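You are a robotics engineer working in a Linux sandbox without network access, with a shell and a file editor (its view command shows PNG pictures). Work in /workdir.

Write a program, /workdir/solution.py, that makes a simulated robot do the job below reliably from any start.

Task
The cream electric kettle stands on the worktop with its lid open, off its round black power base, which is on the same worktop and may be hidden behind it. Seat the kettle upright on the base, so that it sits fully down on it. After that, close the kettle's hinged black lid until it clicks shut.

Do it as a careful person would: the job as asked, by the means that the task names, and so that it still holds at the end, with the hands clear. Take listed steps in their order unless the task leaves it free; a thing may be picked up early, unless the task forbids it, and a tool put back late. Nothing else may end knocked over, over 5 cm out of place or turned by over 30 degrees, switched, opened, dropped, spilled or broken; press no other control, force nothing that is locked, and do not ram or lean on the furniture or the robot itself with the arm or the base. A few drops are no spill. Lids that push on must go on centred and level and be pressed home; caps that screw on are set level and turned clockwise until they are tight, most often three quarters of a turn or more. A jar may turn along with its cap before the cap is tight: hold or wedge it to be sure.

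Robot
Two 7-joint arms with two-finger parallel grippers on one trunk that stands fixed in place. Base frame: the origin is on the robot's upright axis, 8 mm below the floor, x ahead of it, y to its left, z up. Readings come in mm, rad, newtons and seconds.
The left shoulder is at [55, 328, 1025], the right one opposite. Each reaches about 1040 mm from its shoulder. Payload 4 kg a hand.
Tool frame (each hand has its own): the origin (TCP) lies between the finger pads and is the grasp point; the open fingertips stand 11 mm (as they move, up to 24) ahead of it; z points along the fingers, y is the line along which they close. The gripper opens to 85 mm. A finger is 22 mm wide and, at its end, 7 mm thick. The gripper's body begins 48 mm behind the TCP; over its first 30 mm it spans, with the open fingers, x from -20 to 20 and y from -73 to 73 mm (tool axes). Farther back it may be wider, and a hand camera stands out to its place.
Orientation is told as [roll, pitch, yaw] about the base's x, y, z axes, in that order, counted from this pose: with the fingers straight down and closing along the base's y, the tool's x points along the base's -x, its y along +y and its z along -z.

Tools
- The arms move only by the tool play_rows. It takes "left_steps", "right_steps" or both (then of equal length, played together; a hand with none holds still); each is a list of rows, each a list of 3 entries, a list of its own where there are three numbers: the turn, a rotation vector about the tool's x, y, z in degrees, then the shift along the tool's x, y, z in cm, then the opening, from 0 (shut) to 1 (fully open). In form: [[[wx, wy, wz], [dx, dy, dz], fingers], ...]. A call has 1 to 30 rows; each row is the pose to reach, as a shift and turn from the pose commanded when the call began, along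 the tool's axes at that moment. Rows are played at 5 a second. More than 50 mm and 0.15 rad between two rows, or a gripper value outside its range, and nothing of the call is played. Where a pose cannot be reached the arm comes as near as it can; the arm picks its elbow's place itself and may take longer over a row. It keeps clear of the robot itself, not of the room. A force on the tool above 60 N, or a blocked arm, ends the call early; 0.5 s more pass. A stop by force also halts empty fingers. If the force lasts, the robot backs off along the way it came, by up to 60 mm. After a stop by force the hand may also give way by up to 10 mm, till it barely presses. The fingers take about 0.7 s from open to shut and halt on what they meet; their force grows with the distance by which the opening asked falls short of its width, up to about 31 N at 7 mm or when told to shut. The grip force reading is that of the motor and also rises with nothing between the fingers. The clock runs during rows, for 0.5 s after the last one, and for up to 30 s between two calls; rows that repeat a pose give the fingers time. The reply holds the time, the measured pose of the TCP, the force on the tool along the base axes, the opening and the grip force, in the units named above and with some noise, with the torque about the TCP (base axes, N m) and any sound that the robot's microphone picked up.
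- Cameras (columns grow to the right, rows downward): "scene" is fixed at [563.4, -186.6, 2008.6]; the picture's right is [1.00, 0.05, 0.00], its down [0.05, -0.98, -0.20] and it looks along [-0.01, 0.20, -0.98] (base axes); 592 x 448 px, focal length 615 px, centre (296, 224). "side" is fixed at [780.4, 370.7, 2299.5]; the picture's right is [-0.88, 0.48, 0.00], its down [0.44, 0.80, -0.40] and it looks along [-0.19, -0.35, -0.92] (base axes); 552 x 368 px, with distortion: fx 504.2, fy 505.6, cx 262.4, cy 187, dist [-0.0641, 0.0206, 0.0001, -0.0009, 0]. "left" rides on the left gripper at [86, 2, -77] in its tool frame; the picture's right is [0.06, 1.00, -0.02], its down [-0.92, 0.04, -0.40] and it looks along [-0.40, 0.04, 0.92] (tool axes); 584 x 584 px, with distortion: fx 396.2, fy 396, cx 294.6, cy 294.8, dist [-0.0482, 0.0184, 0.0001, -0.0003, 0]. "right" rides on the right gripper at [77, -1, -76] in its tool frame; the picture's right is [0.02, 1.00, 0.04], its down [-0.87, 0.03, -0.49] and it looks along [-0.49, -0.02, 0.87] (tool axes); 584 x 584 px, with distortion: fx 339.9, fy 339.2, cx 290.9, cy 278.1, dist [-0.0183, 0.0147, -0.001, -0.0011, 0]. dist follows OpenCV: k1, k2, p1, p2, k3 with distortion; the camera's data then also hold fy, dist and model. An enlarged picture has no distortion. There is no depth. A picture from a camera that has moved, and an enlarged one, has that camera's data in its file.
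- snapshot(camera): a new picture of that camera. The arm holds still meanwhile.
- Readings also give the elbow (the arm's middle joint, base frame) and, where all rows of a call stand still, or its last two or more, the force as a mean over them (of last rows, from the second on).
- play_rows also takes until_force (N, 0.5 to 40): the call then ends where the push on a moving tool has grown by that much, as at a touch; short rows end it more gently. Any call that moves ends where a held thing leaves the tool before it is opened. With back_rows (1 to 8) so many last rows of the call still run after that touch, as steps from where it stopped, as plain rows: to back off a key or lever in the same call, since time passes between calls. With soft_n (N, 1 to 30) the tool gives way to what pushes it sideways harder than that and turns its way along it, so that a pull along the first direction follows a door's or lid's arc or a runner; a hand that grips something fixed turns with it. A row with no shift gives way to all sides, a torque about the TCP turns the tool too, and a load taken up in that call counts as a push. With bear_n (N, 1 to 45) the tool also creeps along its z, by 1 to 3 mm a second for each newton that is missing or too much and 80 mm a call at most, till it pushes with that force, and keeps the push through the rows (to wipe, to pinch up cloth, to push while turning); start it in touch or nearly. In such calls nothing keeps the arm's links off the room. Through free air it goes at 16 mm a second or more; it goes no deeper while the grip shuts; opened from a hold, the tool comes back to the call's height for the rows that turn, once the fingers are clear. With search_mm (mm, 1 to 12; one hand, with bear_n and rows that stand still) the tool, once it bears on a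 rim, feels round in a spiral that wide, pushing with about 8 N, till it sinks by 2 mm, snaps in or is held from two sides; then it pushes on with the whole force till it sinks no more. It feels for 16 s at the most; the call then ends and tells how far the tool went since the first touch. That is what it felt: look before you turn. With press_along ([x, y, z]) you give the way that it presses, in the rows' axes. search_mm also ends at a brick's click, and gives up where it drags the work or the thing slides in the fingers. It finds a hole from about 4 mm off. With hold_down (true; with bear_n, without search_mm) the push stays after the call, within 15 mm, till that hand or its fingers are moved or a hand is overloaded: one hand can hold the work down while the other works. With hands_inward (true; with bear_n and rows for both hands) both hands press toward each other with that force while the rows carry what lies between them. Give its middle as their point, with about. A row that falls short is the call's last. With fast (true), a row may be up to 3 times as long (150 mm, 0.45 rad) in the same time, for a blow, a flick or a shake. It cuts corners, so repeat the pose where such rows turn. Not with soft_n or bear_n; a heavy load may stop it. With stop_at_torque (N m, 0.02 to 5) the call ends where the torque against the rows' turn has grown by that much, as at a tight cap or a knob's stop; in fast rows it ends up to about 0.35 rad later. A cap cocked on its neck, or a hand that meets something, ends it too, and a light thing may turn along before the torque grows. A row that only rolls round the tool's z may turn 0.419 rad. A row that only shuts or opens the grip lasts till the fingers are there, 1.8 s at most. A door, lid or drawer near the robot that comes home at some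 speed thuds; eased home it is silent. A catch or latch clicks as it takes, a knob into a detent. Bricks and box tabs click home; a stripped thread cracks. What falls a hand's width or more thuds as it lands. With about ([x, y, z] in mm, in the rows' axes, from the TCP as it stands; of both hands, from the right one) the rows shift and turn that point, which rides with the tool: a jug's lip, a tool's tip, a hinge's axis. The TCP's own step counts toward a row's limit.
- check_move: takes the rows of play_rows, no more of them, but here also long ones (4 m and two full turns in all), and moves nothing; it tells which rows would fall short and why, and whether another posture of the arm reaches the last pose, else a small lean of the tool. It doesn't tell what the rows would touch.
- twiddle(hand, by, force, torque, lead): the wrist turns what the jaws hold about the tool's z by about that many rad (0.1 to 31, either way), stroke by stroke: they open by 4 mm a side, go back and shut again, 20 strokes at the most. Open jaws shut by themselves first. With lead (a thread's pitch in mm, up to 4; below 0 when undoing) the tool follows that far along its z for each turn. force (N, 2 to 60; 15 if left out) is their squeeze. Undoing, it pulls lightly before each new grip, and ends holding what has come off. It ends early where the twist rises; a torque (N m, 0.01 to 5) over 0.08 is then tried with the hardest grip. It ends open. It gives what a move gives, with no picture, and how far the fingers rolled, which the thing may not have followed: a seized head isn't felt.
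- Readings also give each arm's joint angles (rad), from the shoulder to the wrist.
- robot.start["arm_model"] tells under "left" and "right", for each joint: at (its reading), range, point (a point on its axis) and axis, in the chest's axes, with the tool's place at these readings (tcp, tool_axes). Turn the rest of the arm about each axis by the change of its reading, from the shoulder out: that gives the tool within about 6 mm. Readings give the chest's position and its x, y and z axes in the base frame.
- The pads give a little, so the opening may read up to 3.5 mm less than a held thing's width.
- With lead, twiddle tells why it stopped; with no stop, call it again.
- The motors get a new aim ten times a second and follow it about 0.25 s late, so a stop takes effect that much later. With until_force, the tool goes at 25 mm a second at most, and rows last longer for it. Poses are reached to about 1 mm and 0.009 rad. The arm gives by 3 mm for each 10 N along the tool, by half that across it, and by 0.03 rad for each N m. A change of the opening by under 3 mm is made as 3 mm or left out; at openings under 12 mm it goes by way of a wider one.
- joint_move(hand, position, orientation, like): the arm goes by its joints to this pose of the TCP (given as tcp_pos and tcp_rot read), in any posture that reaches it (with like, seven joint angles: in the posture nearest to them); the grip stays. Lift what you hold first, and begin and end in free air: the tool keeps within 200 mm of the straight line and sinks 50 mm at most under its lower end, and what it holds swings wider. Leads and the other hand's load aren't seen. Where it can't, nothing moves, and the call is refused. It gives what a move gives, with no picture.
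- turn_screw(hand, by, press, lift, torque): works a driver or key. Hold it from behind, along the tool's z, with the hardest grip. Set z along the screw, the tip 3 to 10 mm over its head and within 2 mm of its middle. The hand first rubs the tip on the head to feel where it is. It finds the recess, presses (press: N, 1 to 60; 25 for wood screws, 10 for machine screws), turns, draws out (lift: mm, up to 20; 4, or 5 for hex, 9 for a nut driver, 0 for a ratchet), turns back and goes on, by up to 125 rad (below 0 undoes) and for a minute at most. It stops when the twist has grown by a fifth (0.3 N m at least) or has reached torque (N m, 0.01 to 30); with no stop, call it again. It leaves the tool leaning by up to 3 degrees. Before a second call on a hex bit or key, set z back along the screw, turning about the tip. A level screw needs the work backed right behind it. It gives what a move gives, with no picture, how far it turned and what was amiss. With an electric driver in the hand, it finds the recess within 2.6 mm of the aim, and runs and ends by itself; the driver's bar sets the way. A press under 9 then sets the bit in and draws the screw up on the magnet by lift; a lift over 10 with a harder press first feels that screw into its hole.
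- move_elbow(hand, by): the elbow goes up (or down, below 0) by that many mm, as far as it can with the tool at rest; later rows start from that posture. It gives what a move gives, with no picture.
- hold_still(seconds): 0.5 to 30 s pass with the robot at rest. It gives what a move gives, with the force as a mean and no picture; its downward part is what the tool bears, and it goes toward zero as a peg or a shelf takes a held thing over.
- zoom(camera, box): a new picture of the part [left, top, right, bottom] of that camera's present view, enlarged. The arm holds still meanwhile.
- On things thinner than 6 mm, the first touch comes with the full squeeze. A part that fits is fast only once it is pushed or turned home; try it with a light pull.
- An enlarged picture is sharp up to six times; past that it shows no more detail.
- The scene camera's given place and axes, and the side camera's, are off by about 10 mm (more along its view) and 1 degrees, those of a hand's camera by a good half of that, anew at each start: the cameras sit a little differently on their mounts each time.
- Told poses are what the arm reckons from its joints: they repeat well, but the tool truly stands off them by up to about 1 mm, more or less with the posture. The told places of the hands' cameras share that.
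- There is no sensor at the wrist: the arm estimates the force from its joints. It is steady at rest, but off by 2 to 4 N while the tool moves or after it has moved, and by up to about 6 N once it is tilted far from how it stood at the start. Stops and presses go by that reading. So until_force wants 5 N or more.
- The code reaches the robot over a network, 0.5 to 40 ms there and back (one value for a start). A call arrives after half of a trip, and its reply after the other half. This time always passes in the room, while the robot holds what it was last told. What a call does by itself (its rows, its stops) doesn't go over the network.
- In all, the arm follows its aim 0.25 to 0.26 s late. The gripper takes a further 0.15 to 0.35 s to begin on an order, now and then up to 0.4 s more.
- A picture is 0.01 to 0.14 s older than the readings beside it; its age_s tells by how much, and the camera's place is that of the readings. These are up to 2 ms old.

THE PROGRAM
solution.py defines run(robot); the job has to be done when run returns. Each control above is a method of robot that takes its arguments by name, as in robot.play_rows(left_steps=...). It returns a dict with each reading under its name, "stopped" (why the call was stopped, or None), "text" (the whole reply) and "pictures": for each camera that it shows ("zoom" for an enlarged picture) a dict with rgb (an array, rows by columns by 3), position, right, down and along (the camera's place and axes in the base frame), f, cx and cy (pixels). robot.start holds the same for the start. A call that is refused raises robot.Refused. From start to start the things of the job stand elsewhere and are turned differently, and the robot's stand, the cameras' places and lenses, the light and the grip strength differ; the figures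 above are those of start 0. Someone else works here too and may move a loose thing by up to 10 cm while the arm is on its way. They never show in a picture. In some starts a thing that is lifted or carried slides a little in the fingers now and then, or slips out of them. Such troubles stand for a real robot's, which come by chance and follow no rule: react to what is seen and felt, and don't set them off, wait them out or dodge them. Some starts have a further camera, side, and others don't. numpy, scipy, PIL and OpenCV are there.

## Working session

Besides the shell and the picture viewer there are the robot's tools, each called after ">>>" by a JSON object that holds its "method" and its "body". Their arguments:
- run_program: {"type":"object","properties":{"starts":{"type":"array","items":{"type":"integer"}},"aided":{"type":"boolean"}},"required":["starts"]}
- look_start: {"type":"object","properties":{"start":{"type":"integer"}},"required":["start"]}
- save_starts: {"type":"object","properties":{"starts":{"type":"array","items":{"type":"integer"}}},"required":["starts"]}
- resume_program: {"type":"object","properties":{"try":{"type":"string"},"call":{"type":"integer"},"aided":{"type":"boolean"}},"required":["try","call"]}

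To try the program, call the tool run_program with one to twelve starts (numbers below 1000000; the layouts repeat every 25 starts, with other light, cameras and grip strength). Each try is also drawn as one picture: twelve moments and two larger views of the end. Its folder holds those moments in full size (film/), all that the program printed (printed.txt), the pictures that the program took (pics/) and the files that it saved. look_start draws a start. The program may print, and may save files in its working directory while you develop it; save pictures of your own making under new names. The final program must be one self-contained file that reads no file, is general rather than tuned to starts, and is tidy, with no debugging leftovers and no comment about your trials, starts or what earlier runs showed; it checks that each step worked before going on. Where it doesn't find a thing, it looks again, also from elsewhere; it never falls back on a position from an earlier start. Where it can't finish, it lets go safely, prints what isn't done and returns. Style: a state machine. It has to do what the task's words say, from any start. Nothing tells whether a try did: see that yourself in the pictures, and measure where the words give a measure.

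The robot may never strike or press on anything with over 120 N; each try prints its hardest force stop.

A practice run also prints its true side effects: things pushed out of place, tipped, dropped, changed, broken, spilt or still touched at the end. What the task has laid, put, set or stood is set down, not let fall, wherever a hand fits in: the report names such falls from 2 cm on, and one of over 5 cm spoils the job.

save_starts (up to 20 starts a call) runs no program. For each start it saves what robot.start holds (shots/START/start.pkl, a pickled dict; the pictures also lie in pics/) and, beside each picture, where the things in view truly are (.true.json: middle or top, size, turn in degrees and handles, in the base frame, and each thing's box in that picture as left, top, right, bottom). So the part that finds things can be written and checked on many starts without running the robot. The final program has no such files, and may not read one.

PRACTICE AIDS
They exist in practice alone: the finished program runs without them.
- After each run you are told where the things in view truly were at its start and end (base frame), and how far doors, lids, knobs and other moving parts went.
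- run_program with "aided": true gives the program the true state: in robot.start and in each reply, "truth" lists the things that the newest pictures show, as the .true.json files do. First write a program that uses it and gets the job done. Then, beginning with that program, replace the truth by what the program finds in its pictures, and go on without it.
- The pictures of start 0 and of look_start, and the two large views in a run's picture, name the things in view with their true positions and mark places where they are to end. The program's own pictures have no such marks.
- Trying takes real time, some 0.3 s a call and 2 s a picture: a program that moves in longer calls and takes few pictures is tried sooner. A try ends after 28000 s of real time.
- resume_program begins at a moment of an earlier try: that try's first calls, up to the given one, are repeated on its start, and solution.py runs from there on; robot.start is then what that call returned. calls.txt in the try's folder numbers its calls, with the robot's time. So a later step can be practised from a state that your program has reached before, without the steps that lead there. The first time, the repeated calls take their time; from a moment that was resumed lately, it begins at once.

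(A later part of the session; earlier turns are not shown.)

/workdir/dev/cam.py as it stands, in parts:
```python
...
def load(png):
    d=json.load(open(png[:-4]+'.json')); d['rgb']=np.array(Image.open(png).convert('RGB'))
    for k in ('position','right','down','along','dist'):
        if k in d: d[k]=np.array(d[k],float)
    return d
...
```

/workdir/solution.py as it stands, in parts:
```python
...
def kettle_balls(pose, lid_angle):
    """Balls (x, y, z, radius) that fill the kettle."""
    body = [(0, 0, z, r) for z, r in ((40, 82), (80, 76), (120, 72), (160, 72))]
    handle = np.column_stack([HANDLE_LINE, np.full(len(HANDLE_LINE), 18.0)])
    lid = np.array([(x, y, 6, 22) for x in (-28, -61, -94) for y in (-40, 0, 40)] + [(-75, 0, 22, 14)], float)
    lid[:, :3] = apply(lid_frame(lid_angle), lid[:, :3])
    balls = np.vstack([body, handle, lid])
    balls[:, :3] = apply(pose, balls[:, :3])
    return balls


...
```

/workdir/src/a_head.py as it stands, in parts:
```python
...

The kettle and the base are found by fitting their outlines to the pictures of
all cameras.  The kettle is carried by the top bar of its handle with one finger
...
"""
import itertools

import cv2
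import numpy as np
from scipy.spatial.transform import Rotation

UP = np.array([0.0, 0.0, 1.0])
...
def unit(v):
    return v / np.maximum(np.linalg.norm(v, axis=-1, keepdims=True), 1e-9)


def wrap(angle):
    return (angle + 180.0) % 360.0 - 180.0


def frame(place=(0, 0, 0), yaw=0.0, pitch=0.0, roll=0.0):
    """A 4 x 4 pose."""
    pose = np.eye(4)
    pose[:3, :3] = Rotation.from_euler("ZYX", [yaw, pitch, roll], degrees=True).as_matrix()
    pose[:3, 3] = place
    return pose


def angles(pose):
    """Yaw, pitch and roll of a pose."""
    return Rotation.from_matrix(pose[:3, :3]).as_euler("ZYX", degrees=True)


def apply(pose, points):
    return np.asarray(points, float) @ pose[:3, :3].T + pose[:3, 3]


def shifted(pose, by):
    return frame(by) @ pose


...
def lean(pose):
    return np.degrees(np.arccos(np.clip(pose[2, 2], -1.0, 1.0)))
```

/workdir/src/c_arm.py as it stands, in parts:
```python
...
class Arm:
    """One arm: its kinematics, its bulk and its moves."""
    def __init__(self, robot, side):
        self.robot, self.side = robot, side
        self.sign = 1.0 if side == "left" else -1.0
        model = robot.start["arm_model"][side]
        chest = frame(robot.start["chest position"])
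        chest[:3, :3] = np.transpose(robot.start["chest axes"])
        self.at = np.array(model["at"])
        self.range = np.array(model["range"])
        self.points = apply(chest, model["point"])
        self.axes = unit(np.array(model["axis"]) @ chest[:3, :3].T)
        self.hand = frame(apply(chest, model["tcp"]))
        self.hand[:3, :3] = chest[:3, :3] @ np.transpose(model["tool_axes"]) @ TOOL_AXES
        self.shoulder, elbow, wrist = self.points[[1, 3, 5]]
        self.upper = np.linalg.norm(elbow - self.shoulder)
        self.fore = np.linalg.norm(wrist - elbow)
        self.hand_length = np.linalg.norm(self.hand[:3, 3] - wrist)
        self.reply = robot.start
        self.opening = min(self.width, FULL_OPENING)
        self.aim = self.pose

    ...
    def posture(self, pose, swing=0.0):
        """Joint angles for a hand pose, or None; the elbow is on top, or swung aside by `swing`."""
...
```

View /workdir/pics/m.png

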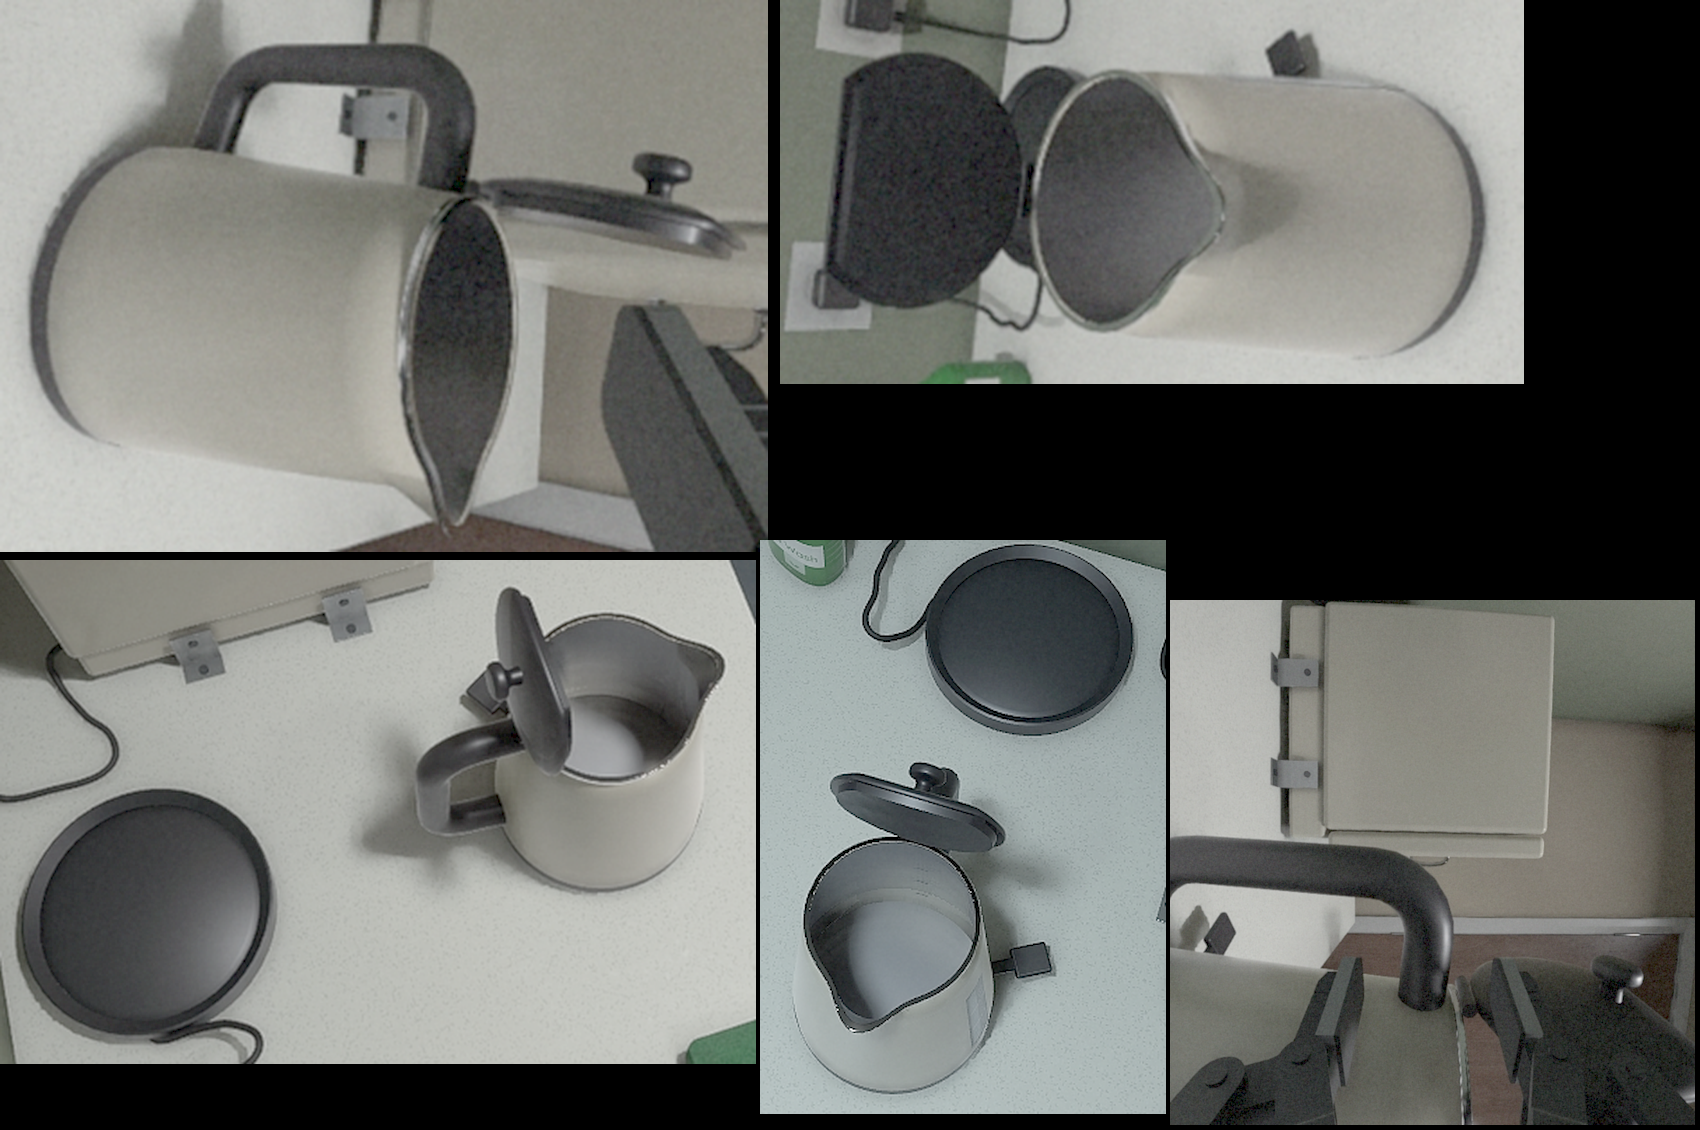

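```bash
cd /workdir && cat > src/b_shape.py <<'E'
# ------------------------------------------------------------------ shapes

# The kettle's frame has its origin in the middle of the foot and x toward the handle.
# The lid's frame has its origin in the hinge.  Profiles list (radius, height).
BASE_PROFILE = [(88, 0), (89, 25)]
FOOT_PROFILE = [(75, 0), (77, 14)]
BODY_PROFILE = [(77.5, 14), (77, 40), (73.5, 90), (68.5, 140), (62, 196)]
MOUTH_PROFILE = [(59, 195), (59, 197)]
LID_PROFILE = [(56, -7), (62, -1), (61, 4), (45, 8), (20, 11)]
KNOB_PROFILE = [(11, 22), (12, 26), (8, 29)]
HANDLE_LINE = [(60, 178, 11), (84, 179, 11), (102, 178, 11), (115, 171, 11), (122, 157, 11), (124, 115, 10),
               (126, 72, 9), (122, 57, 8), (111, 48, 8), (72, 38, 8)]  # x, z, half thickness
HANDLE_WIDTH = 25.0
HINGE = (61.0, 0.0, 199.0)
LID_MIDDLE, LID_FRONT, KNOB_MIDDLE = -61.0, -112.0, -75.0
SWITCH_BEARING, SWITCH_BOX = -60.0, [(96, 122), (-12, 12), (21, 27)]
SPOUT = [(-94, 9, 201), (-94, 9, 194), (-36, 52, 198), (-36, 52, 190), (-65, 12, 160)]

TOP_BAR = np.array([88.0, 0.0, 179.0])
LID_OPEN, LID_RESTING = 82.0, 3.0
SEAT_HEIGHT, RIM_HEIGHT = 16.5, 25.0

BASE, KETTLE, LID = range(3)
DARK, VAGUE, PALE = -1, 0, 1

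Layout = namedtuple("Layout", "base kettle lid")  # the base's place, the kettle's pose, the lid's angle


def frames(layout):
    """The poses of base, kettle and lid."""
    return np.array([frame(layout.base), layout.kettle, layout.kettle @ frame(HINGE, pitch=layout.lid)])


def lathe(profile, x=0.0, sides=48):
    turn = np.linspace(0, 2 * np.pi, sides, endpoint=False)
    return np.vstack([np.column_stack([x + r * np.cos(turn), r * np.sin(turn), np.full(sides, z)])
                      for r, z in profile])


def handle_pieces():
    line = np.array([(x, 0, z) for x, z, _ in HANDLE_LINE], float)
    along = unit(np.diff(line, axis=0))
    across = np.cross(unit(np.vstack([along[:1], along]) + np.vstack([along, along[-1:]])), (0, 1, 0))
    circle = lathe([(1, 0)], sides=16)
    rings = [middle + circle[:, :1] * half * out + circle * (0, HANDLE_WIDTH / 2, 0)
             for middle, out, (_, _, half) in zip(line, across, HANDLE_LINE)]
    return [np.vstack(pair) for pair in zip(rings, rings[1:])]


class Shapes:
    """Base, kettle and lid as convex pieces, each with an owner and a shade."""

    def __init__(self):
        switch = apply(frame(yaw=SWITCH_BEARING), list(itertools.product(*SWITCH_BOX)))
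        pieces = [(BASE, DARK, lathe(BASE_PROFILE)),
                  (KETTLE, DARK, lathe(FOOT_PROFILE)),
                  (KETTLE, PALE, lathe(BODY_PROFILE)),
                  (KETTLE, PALE, lathe(MOUTH_PROFILE)),
                  (KETTLE, VAGUE, np.vstack([SPOUT, np.multiply(SPOUT, (1, -1, 1))])),
                  (KETTLE, DARK, switch),
                  *[(KETTLE, DARK, piece) for piece in handle_pieces()],
                  (LID, DARK, np.maximum(lathe(LID_PROFILE, LID_MIDDLE), (LID_FRONT, -np.inf, -np.inf))),
                  (LID, DARK, lathe(KNOB_PROFILE, KNOB_MIDDLE, 16))]
        owners, shades, corners = zip(*pieces)
        faces = [np.unique(ConvexHull(points).equations.round(4), axis=0) for points in corners]
        self.owner, self.shade = np.array(owners), np.array(shades)
        self.corners, self.faces = np.vstack(corners), faces
        self.piece = np.repeat(np.arange(len(pieces)), [len(points) for points in corners])

    def placed(self, layout):
        """All corners in the base frame."""
        corners = np.empty_like(self.corners)
        for owner, pose in enumerate(frames(layout)):
            own = self.owner[self.piece] == owner
            corners[own] = apply(pose, self.corners[own])
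        return corners

    def first_hit(self, layout, owners, eye, rays):
        """For each ray, the piece that it meets first and how far along; infinity where none."""
        poses = frames(layout)
        hits = np.full((len(self.faces), len(rays)), np.inf)
        for piece in np.flatnonzero(np.isin(self.owner, owners)):
            pose, faces = poses[self.owner[piece]], self.faces[piece]
            normals = faces[:, :3] @ pose[:3, :3].T
            slope = normals @ rays.T + 1e-12
            along = -(normals @ (eye - pose[:3, 3]) + faces[:, 3])[:, None] / slope
            enter = np.where(slope < 0, along, 0.0).max(axis=0)
            leave = np.where(slope > 0, along, np.inf).min(axis=0)
            hits[piece] = np.where(enter < leave, enter, np.inf)
        return hits.argmin(axis=0), hits.min(axis=0)


def kettle_balls(layout):
    """Balls (x, y, z, radius) that fill the kettle."""
    body = np.array([(0, 0, 40, 82), (0, 0, 80, 76), (0, 0, 120, 72), (0, 0, 160, 72), (-72, 0, 188, 26)]
                    + [(x, 0, z, 18) for x, z, _ in HANDLE_LINE], float)
    lid = np.array([(x, y, 4, 22) for x in (-28, -61, -94) for y in (-40, 0, 40)] + [(KNOB_MIDDLE, 0, 20, 14)])
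    for balls, pose in zip((body, lid), frames(layout)[KETTLE:]):
        balls[:, :3] = apply(pose, balls[:, :3])
    return np.vstack([body, lid])


E
cat > src/d_sight.py <<'E'
# ------------------------------------------------------------------- sight

USUAL_WORKTOP = 908.0
SEARCH_TILES = [(x, y) for x in (600, 900) for y in (-150, 150)]
TILE = 300.0
BEARINGS = 12
STRONG_EDGE, WEAK_EDGE = 0.16, 0.035  # steps in light at dark pieces and at pale ones

# Points on an outline: the corners that each lies between, its share of the way, its piece,
# the picture's direction from dark to light, and whether a dark piece lies on one side.
Outline = namedtuple("Outline", "ends share piece normal dark")


def chosen(outline, keep):
    return Outline(*[column[keep] for column in outline])


def spots(outline, corners):
    first, second = corners[outline.ends.T]
    return first + outline.share[:, None] * (second - first)


def nudge(change):
    """The pose that a shift and a rotation vector make."""
    pose = np.eye(4)
    pose[:3, :3], pose[:3, 3] = Rotation.from_rotvec(np.radians(change[3:])).as_matrix(), change[:3]
    return pose


def camera_pose(picture):
    pose = frame(picture["position"])
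    axes = np.column_stack([picture["right"], picture["down"], picture["along"]])
    pose[:3, :3] = Rotation.from_matrix(axes).as_matrix()
    return pose


class View:
    """One enlarged picture, and what it says about outlines."""

    def __init__(self, camera, picture, error, robot_balls, middle):
        self.camera, self.told = camera, camera_pose(picture)
        self.pose = self.told @ nudge(error)
        self.focal, self.centre = picture["f"], np.array([picture["cx"], picture["cy"]]) - 0.5
        self.scale = self.focal / np.linalg.norm(middle - self.pose[:3, 3])
        grey = cv2.GaussianBlur(np.mean(picture["rgb"], axis=2, dtype=np.float32), (0, 0), 0.8)
        self.light = np.sqrt((grey + 4) / np.float32(np.percentile(grey, 85) + 4))
        self.size = np.array(grey.shape[::-1])
        self.clear = self.past(robot_balls)
        self.edges = self.edge_maps()

    def project(self, points):
        local = (points - self.pose[:3, 3]) @ self.pose[:3, :3]
        depth = np.maximum(local[..., 2], 1.0)
        return self.centre + self.focal * local[..., :2] / depth[..., None], depth

    def rays(self, pixels):
        return np.insert((pixels - self.centre) / self.focal, 2, 1.0, axis=-1) @ self.pose[:3, :3].T

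    def cells(self, pixels):
        """Rows and columns of pixels; those outside the picture go to its rim."""
        whole = np.clip(np.rint(pixels), 0, self.size - 1).astype(int)
        return whole[..., 1], whole[..., 0]

    def past(self, balls):
        """A mask of the pixels that look past all these balls, less the picture's rim."""
        grid = np.stack(np.meshgrid(*[np.arange(1.5, n, 4) for n in self.size]), axis=-1)
        toward, radius = balls[:, :3] - self.pose[:3, 3], balls[:, 3] + 3
        grazing = np.sum(toward ** 2, axis=1) - radius ** 2
        hidden = np.any(unit(self.rays(grid)) @ toward[grazing > 0].T > np.sqrt(grazing[grazing > 0]), axis=-1)
        clear = cv2.resize(np.uint8(~hidden), tuple(self.size.tolist()), interpolation=cv2.INTER_NEAREST)
        return np.pad(clear[4:-4, 4:-4], 4)

    def edge_maps(self):
        """How much each pixel speaks for or against a pale or a dark outline near it, by bearing."""
        light = cv2.GaussianBlur(self.light, (0, 0), 1.0)
        slopes = [cv2.Sobel(light, cv2.CV_32F, *order, scale=0.5) for order in ((1, 0), (0, 1))]
        step, bearing = cv2.cartToPolar(*slopes)
        width = 2 * int(np.clip(round(4 * self.scale), 1, 8)) + 1
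        disc = cv2.getStructuringElement(cv2.MORPH_ELLIPSE, (width, width))
        near = np.array([cv2.blur(cv2.dilate(step * (np.cos(bearing - turn) > 0.92), disc), (3, 3))
                         for turn in np.arange(BEARINGS, dtype=np.float32) * 2 * np.pi / BEARINGS])
        either = np.maximum(near, np.roll(near, BEARINGS // 2, axis=0))
        return np.array([0.5 * (np.minimum(either / (2 * WEAK_EDGE), 1) - 0.6),
                         np.minimum(near / (2 * STRONG_EDGE), 1) - 0.35])

    def outline(self, shapes, layout, owners, spacing):
        """Points where these things should show an edge, as far as they do not hide each other."""
        corners = shapes.placed(layout)
        pixels, depth = self.project(corners)
        ends, shares = [np.empty((0, 2), int)], [np.empty(0)]
        for piece in np.flatnonzero(np.isin(shapes.owner, owners) & (shapes.shade != VAGUE)):
            own = np.flatnonzero(shapes.piece == piece)
            if depth[own].min() > 20:
                hull = own[cv2.convexHull(np.float32(pixels[own]), returnPoints=False).ravel()]
                sides = np.column_stack([hull, np.roll(hull, -1)])
                lengths = np.linalg.norm(pixels[sides[:, 1]] - pixels[hull], axis=1) * depth[hull] / self.focal
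                run = np.append(0, np.cumsum(lengths))
                marks = np.interp(np.arange(spacing / 2, run[-1] - 0.01, spacing), run, np.arange(len(run)))
                ends.append(sides[marks.astype(int)])
                shares.append(marks % 1)
        ends = np.vstack(ends)
        outward = unit(pixels[ends[:, 1]] - pixels[ends[:, 0]])[:, ::-1] * (1, -1)
        line = Outline(ends, np.concatenate(shares), shapes.piece[ends[:, 0]], outward, None)
        at, far = self.project(spots(line, corners))
        beside = self.rays(at + outward * (1.5 * self.focal / far)[:, None])
        piece, hit = shapes.first_hit(layout, owners, self.pose[:3, 3], beside)
        inner, outer = shapes.shade[line.piece], np.where(np.isfinite(hit), shapes.shade[piece], PALE)
        line = line._replace(normal=outward * outer[:, None], dark=inner != outer)
        return chosen(line, (hit > far - 2) & (outer != VAGUE) & (np.maximum(inner, outer) == PALE))

    def support(self, line, points):
        """How well the picture bears out an outline, for each set of places of its points."""
        bearing = np.rint(np.arctan2(line.normal[:, 1], line.normal[:, 0]) / (2 * np.pi) * BEARINGS).astype(int)
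        rows, columns = self.cells(self.project(points)[0])
        votes = self.edges[line.dark.astype(int), bearing % BEARINGS, rows, columns]
        return np.sum(votes * self.clear[rows, columns], axis=-1)

    def nearest_edges(self, line, points, reach):
        """The pixel of the edge within reach of each point, and whether there is one."""
        at, far = self.project(points)
        across = line.normal * (self.focal / far)[:, None]
        marks = np.arange(-reach - 2, reach + 2.1, 0.5)
        light = 0
        for aside in (-1.2, 0, 1.2):
            path = (at + aside * across[:, ::-1] * (1, -1))[:, None] + marks[:, None] * across[:, None]
            light = light + map_coordinates(self.light, [path[..., 1], path[..., 0]], order=1, mode="nearest") / 3
        step = gaussian_filter1d(light, 1.2, axis=1, order=1, mode="nearest") * 7
        step = np.where(line.dark[:, None], step / STRONG_EDGE, np.abs(step) / WEAK_EDGE)
        before, here, after = step[:, 3:-5], step[:, 4:-4], step[:, 5:-3]
        peaks = (here >= before) & (here > after) & (here > 0.5)
        worth = peaks * np.minimum(here, 3.0) * (1 - 0.6 * (marks[4:-4] / reach) ** 2)
        best = np.arange(len(at)), worth.argmax(axis=1)
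        fine = (after - before)[best] / np.maximum(2 * (2 * here - before - after)[best], 1e-6)
        found = peaks[best]
        return at + (found * (marks[4:-4][best[1]] + 0.5 * fine))[:, None] * across, found


class Sight:
    """Keeps track of kettle, lid and base, and learns each camera's error as it goes."""

    def __init__(self, robot, arms):
        self.robot, self.arms, self.shapes = robot, arms, Shapes()
        self.cameras = dict(robot.start["pictures"])
        self.mounts = {arm.side: (arm, np.linalg.inv(arm.pose) @ camera_pose(self.cameras[arm.side]))
                       for arm in arms}
        spread = [[3.5] * 3 + [0.4] * 3 if camera in self.mounts else [8, 8, 14] + [0.8] * 3
                  for camera in self.cameras]
        drift = [[0.5] * 3 + [0.05] * 3 if camera in self.mounts else [0.1] * 3 + [0.01] * 3
                 for camera in self.cameras]
        # What is learnt: the worktop's height, then six numbers for each camera.
        self.learnt = np.append(USUAL_WORKTOP, np.zeros(6 * len(self.cameras)))
        self.doubt = np.diag(np.append(25.0, spread) ** 2)
        self.drift = np.diag(np.append(0.1, drift) ** 2)
        self.layout = None

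    def error(self, learnt, camera):
        return learnt[1:].reshape(-1, 6)[list(self.cameras).index(camera)]

    def views(self, region):
        """An enlarged picture of these points from each camera that faces them."""
        balls, views = np.vstack([arm.balls() for arm in self.arms]), []
        for camera, picture in self.cameras.items():
            arm, mount = self.mounts.get(camera, (None, None))
            local = apply(np.linalg.inv(arm.pose @ mount if arm else camera_pose(picture)), region)
            pixels = picture["f"] * local[:, :2] / np.maximum(local[:, 2:], 1.0) + (picture["cx"], picture["cy"])
            low, high = np.clip([pixels.min(axis=0) - 12, pixels.max(axis=0) + 12], 0, picture["rgb"].shape[1::-1])
            if np.all(high - low > 30) and local[:, 2].max() > 0:
                shot = self.robot.zoom(camera=camera, box=[int(edge) for edge in (*low, *high)])
                views.append(View(camera, shot["pictures"]["zoom"], self.error(self.learnt, camera),
                                  balls, region.mean(axis=0)))
        return views

    def sweep(self, views, guesses, owners):
        """Slide each guess over its tile; give the best, its shift, and each view's own further shift."""
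        marks = np.arange(-TILE / 2 - 18, TILE / 2 + 19, 8)
        shifts = np.stack(np.meshgrid(marks, marks, 0.0), axis=-1)
        slack = 3 if self.layout is None else 1
        best = (-np.inf,)
        for guess in guesses:
            corners, sheets = self.shapes.placed(guess), []
            for view in views:
                line = view.outline(self.shapes, guess, owners, 14.0)
                sheets.append(view.support(line, spots(line, corners) + shifts))
            total = sum(maximum_filter(sheet, 2 * slack + 1) + 0.1 * sheet for sheet in sheets)
            if total.max() > best[0]:
                best = total.max(), guess, shifts.reshape(-1, 3)[total.argmax()], sheets
        _, guess, shift, sheets = best
        further = shifts.reshape(-1, 3) - shift
        near = np.abs(further).max(axis=1) <= 8 * slack + 1
        return guess, shift, [further[near][sheet.ravel()[near].argmax()] for sheet in sheets]

    def search(self, views):
        """A rough layout from no knowledge but that the things are in front of the robot."""
        height = self.learnt[0]
        guesses = [Layout(np.zeros(3), frame((x, y, height), yaw), lid) for x, y in SEARCH_TILES
                   for yaw in range(0, 360, 12) for lid in (LID_OPEN, LID_RESTING)]
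        layout, shift, kettle_shifts = self.sweep(views, guesses, (KETTLE, LID))
        layout = layout._replace(kettle=shifted(layout.kettle, shift))
        guesses = [layout._replace(base=np.array([x, y, height])) for x, y in SEARCH_TILES]
        layout, shift, base_shifts = self.sweep(views, guesses, (BASE,))
        return layout._replace(base=layout.base + shift), np.stack([base_shifts, kettle_shifts, kettle_shifts], 1)

    def jiggle(self, views, layout):
        """Shift and tilt the kettle, lid up or down, to where the pictures bear it out best."""
        choices = np.array(list(itertools.product((0, -1, 1), repeat=6)), float)
        results = []
        for lid in (LID_OPEN, LID_RESTING):
            guess = layout._replace(lid=lid)
            for stride in (10, 7, 7, 4, 4, 2):
                middle = guess.kettle @ frame((30, 0, 140))
                moves = np.array([middle @ nudge(choice * np.repeat([stride, stride / 2], 3)) for choice in choices])
                moves, corners, total = moves @ np.linalg.inv(middle), self.shapes.placed(guess), 0
                for view in views:
                    line = view.outline(self.shapes, guess, (KETTLE, LID), 10.0)
                    points = spots(line, corners) @ moves[:, :3, :3].transpose(0, 2, 1) + moves[:, None, :3, 3]
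                    total = total + view.support(line, points)
                guess = guess._replace(kettle=moves[np.argmax(total)] @ guess.kettle)
            results.append((np.max(total), guess))
        return max(results, key=lambda result: result[0])[1]

    def match(self, view, layout, reach, shifts=np.zeros((3, 3))):
        """The outline points that a view shows, the edge found for each, and whether one was."""
        line = view.outline(self.shapes, layout, (BASE, KETTLE, LID), 4.0)
        points = spots(line, self.shapes.placed(layout)) + shifts[self.shapes.owner[line.piece]]
        shown = view.clear[view.cells(view.project(points)[0])] > 0
        line = chosen(line, shown)
        return (line, *view.nearest_edges(line, points[shown], reach))

    def misses(self, views, matches, layout):
        """How far each outline point lies from its edge."""
        corners, misses = self.shapes.placed(layout), []
        for view, (line, edge, _) in zip(views, matches):
            at, far = view.project(spots(line, corners))
            misses.append(np.sum((at - edge) * line.normal, axis=1) * far / view.focal)
        return np.concatenate(misses)

    def fit(self, views, guess, standing, shifts=None):
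        """Fit things and cameras to the edges; keep the result if the pictures bear it out."""
        def unpack(state):
            for view in views:
                view.pose = view.told @ nudge(self.error(state[9:], view.camera))
            kettle = guess.kettle @ nudge(state[2:8])
            if standing:
                kettle = frame((*kettle[:2, 3], state[9]), angles(kettle)[0])
            return Layout(np.append(guess.base[:2] + state[:2], state[9]), kettle, guess.lid + state[8])

        state = prior = np.append(np.zeros(9), self.learnt)
        firmness = np.linalg.inv(block_diag(np.diag([20.0 ** 2] * 8 + [4.0 ** 2]), self.doubt + self.drift))
        shifts = np.zeros((len(views), 3, 3)) if shifts is None else shifts
        for reach in (12, 8, 5, 4, 3, 3):
            layout = unpack(state)
            matches = [self.match(view, layout, reach, shift) for view, shift in zip(views, shifts)]
            shifts = np.zeros_like(shifts)
            trust = np.concatenate([found * np.where(line.dark, 0.4, 0.05) for line, _, found in matches])
            miss = self.misses(views, matches, layout)
            slopes = np.array([(self.misses(views, matches, unpack(state + change)) - miss) / 0.01
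                               for change in 0.01 * np.eye(len(state))])
            weight = trust
            for _ in range(6):
                normal = (slopes * weight) @ slopes.T + firmness
                change = np.linalg.solve(normal, firmness @ (prior - state) - (slopes * weight) @ miss)
                weight = trust / (1 + ((miss + change @ slopes) / (0.25 * reach)) ** 2)
            state = state + change
        layout = unpack(state)
        close = (trust > 0) & (np.abs(self.misses(views, matches, layout)) < 1.5)
        owner = np.concatenate([np.where(line.dark, self.shapes.owner[line.piece], -1) for line, _, _ in matches])
        self.quality = [(int(close[owner == thing].sum()), int((owner == thing).sum())) for thing in range(3)]
        self.last = views, matches, layout
        if any(close[owner == thing].sum() < max(12, 0.5 * np.sum(owner == thing)) for thing in (BASE, KETTLE, LID)):
            return False
        self.layout, self.learnt, self.doubt = layout, state[9:], np.linalg.inv(normal)[9:, 9:]
        return True


E
python3 - <<'E'
s=open('/workdir/src/a_head.py').read()
s=s.replace('import itertools\n','import itertools\nfrom collections import namedtuple\n').replace('from scipy.spatial.transform','from scipy.linalg import block_diag\nfrom scipy.ndimage import gaussian_filter1d, map_coordinates, maximum_filter\nfrom scipy.spatial import ConvexHull\nfrom scipy.spatial.transform')
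open('/workdir/src/a_head.py','w').write(s)
E
cat > dev/off.py <<'E'
import pickle,types,json,glob,time,sys,warnings
for n in ('a_head','b_shape','c_arm','d_sight'): exec(compile(open('/workdir/src/%s.py'%n).read(),'/workdir/src/%s.py'%n,'exec'))
np.set_printoptions(precision=1,suppress=True,linewidth=200)
def truth_layout(tr,old=None):
    base,ket,lid=old if old else (None,None,None)
    for x in tr:
        if x['name']=='kettle':
            a=np.radians(x['yaw']); ket=frame(np.array([x['centre'][0],x['centre'][1],x['foot_top_z'][0]])-31.5*np.array([np.cos(a),np.sin(a),0]),x['yaw'])
        if x['name']=='kettle lid': lid=x['now']
        if x['name']=='kettle base' and 'top' in x: base=np.array(x['top'])-16.6*UP
    return Layout(base,ket,lid)
def draw(S,last=None,out='/workdir/pics/m.png',s=1.5,cols=2):
    views,matches,layout=last or S.last; ims=[]; C=S.shapes.placed(layout)
    for v,(line,edge,found) in zip(views,matches):
        im=cv2.cvtColor(np.uint8(np.clip(v.light*220,0,255)),cv2.COLOR_GRAY2BGR); im=cv2.resize(im,None,fx=s,fy=s,interpolation=cv2.INTER_CUBIC)
        m=cv2.resize(v.clear,im.shape[1::-1],interpolation=0)==0; im[m,0]=np.minimum(im[m,0].astype(int)+50,255)
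        at,far=v.project(spots(line,C)); miss=np.abs(np.sum((at-edge)*line.normal,1)*far/v.focal)
        for p,f,e,d in zip(at,found,miss,line.dark):
            c=((0,255,0) if d else (255,255,0)) if f and e<1.5 else ((0,0,255) if d else (255,0,255))
            cv2.circle(im,tuple(int(x) for x in np.rint((p+.5)*s-.5)),1,c,-1)
        ims.append(im)
    w=max(i.shape[1] for i in ims);h=max(i.shape[0] for i in ims); cols=min(cols,len(ims))
    W=np.zeros((h*((len(ims)+cols-1)//cols),w*cols,3),'uint8')
    for i,m in enumerate(ims): W[h*(i//cols):h*(i//cols)+m.shape[0],w*(i%cols):w*(i%cols)+m.shape[1]]=m
    cv2.imwrite(out,W)
def errs(L,T):
    return 'base %s ket %s yaw %.1f lean %.1f lid %.1f'%(L.base-T.base,L.kettle[:3,3]-T.kettle[:3,3],wrap(angles(L.kettle)[0]-angles(T.kettle)[0]),lean(L.kettle),L.lid-T.lid)
E
cat > dev/t1.py <<'E'
exec(open('/workdir/dev/off.py').read())
st=int(sys.argv[1])
R=types.SimpleNamespace(start=pickle.load(open(f'/workdir/shots/{st}/start.pkl','rb')))
arms=[Arm(R,s) for s in('left','right')]; S=Sight(R,arms)
d=pickle.load(open(f'/workdir/runs/006_start{st}/look00_survey.pkl','rb')); T=None
for x in d: T=truth_layout(x['truth'],T)
balls=np.vstack([A.balls(A.posture(frame((430,270*A.sign,1290),-42*A.sign,20))) for A in arms])
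def und(P):
    K=np.array([[P['f'],0,P['cx']-.5],[0,P['fy'],P['cy']-.5],[0,0,1]]);K2=K.copy();K2[1,1]=P['f']
    return dict(P,rgb=cv2.undistort(P['rgb'],K,P['dist'],None,K2))
t=time.time()
views=[View(x['cam'],x['zoom'] or und(x['pic']),np.zeros(6),balls,np.array([750,0,1000.])) for x in d]; print(time.time()-t)
L,sh=S.search(views); print(time.time()-t,errs(L,T),sh[:,:2,:2].tolist())
print(S.fit(views,L,True,sh),S.quality,time.time()-t,errs(S.last[2],T)); print(S.learnt[1:].reshape(-1,6)); draw(S)
E
python3 dev/t1.py 10; python3 dev/t1.py 3
```

```text
0.26465368270874023
12.576268672943115 base [-3.   0.   1.6] ket [-1.4  2.2  2. ] yaw 4.0 lean 0.0 lid 0.0 [[[-16.0, 24.0], [-8.0, 24.0]], [[-8.0, -16.0], [0.0, -8.0]], [[0.0, 0.0], [0.0, 0.0]], [[0.0, 0.0], [0.0, 0.0]]]
False [(352, 497), (496, 757), (83, 293)] 12.78927755355835 base [ 0.7 -1.4 -4.1] ket [ 1.4 -2.  -3.7] yaw -0.1 lean 0.0 lid 2.3
[[0. 0. 0. 0. 0. 0.]
 [0. 0. 0. 0. 0. 0.]
 [0. 0. 0. 0. 0. 0.]
 [0. 0. 0. 0. 0. 0.]]
0.18024468421936035
12.961221933364868 base [-14.    6.    7.6] ket [-8.6  1.3  8. ] yaw 5.0 lean 0.0 lid 0.0 [[[0.0, 0.0], [0.0, 0.0]], [[-8.0, -8.0], [-8.0, -8.0]], [[0.0, 0.0], [0.0, 0.0]], [[16.0, 0.0], [8.0, 0.0]]]
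False [(346, 520), (345, 623), (83, 277)] 13.183714866638184 base [ 1.8 -5.5  2.9] ket [-0.8 -7.   3.3] yaw 1.3 lean 0.0 lid 1.2
[[0. 0. 0. 0. 0. 0.]
 [0. 0. 0. 0. 0. 0.]
 [0. 0. 0. 0. 0. 0.]
 [0. 0. 0. 0. 0. 0.]]
```

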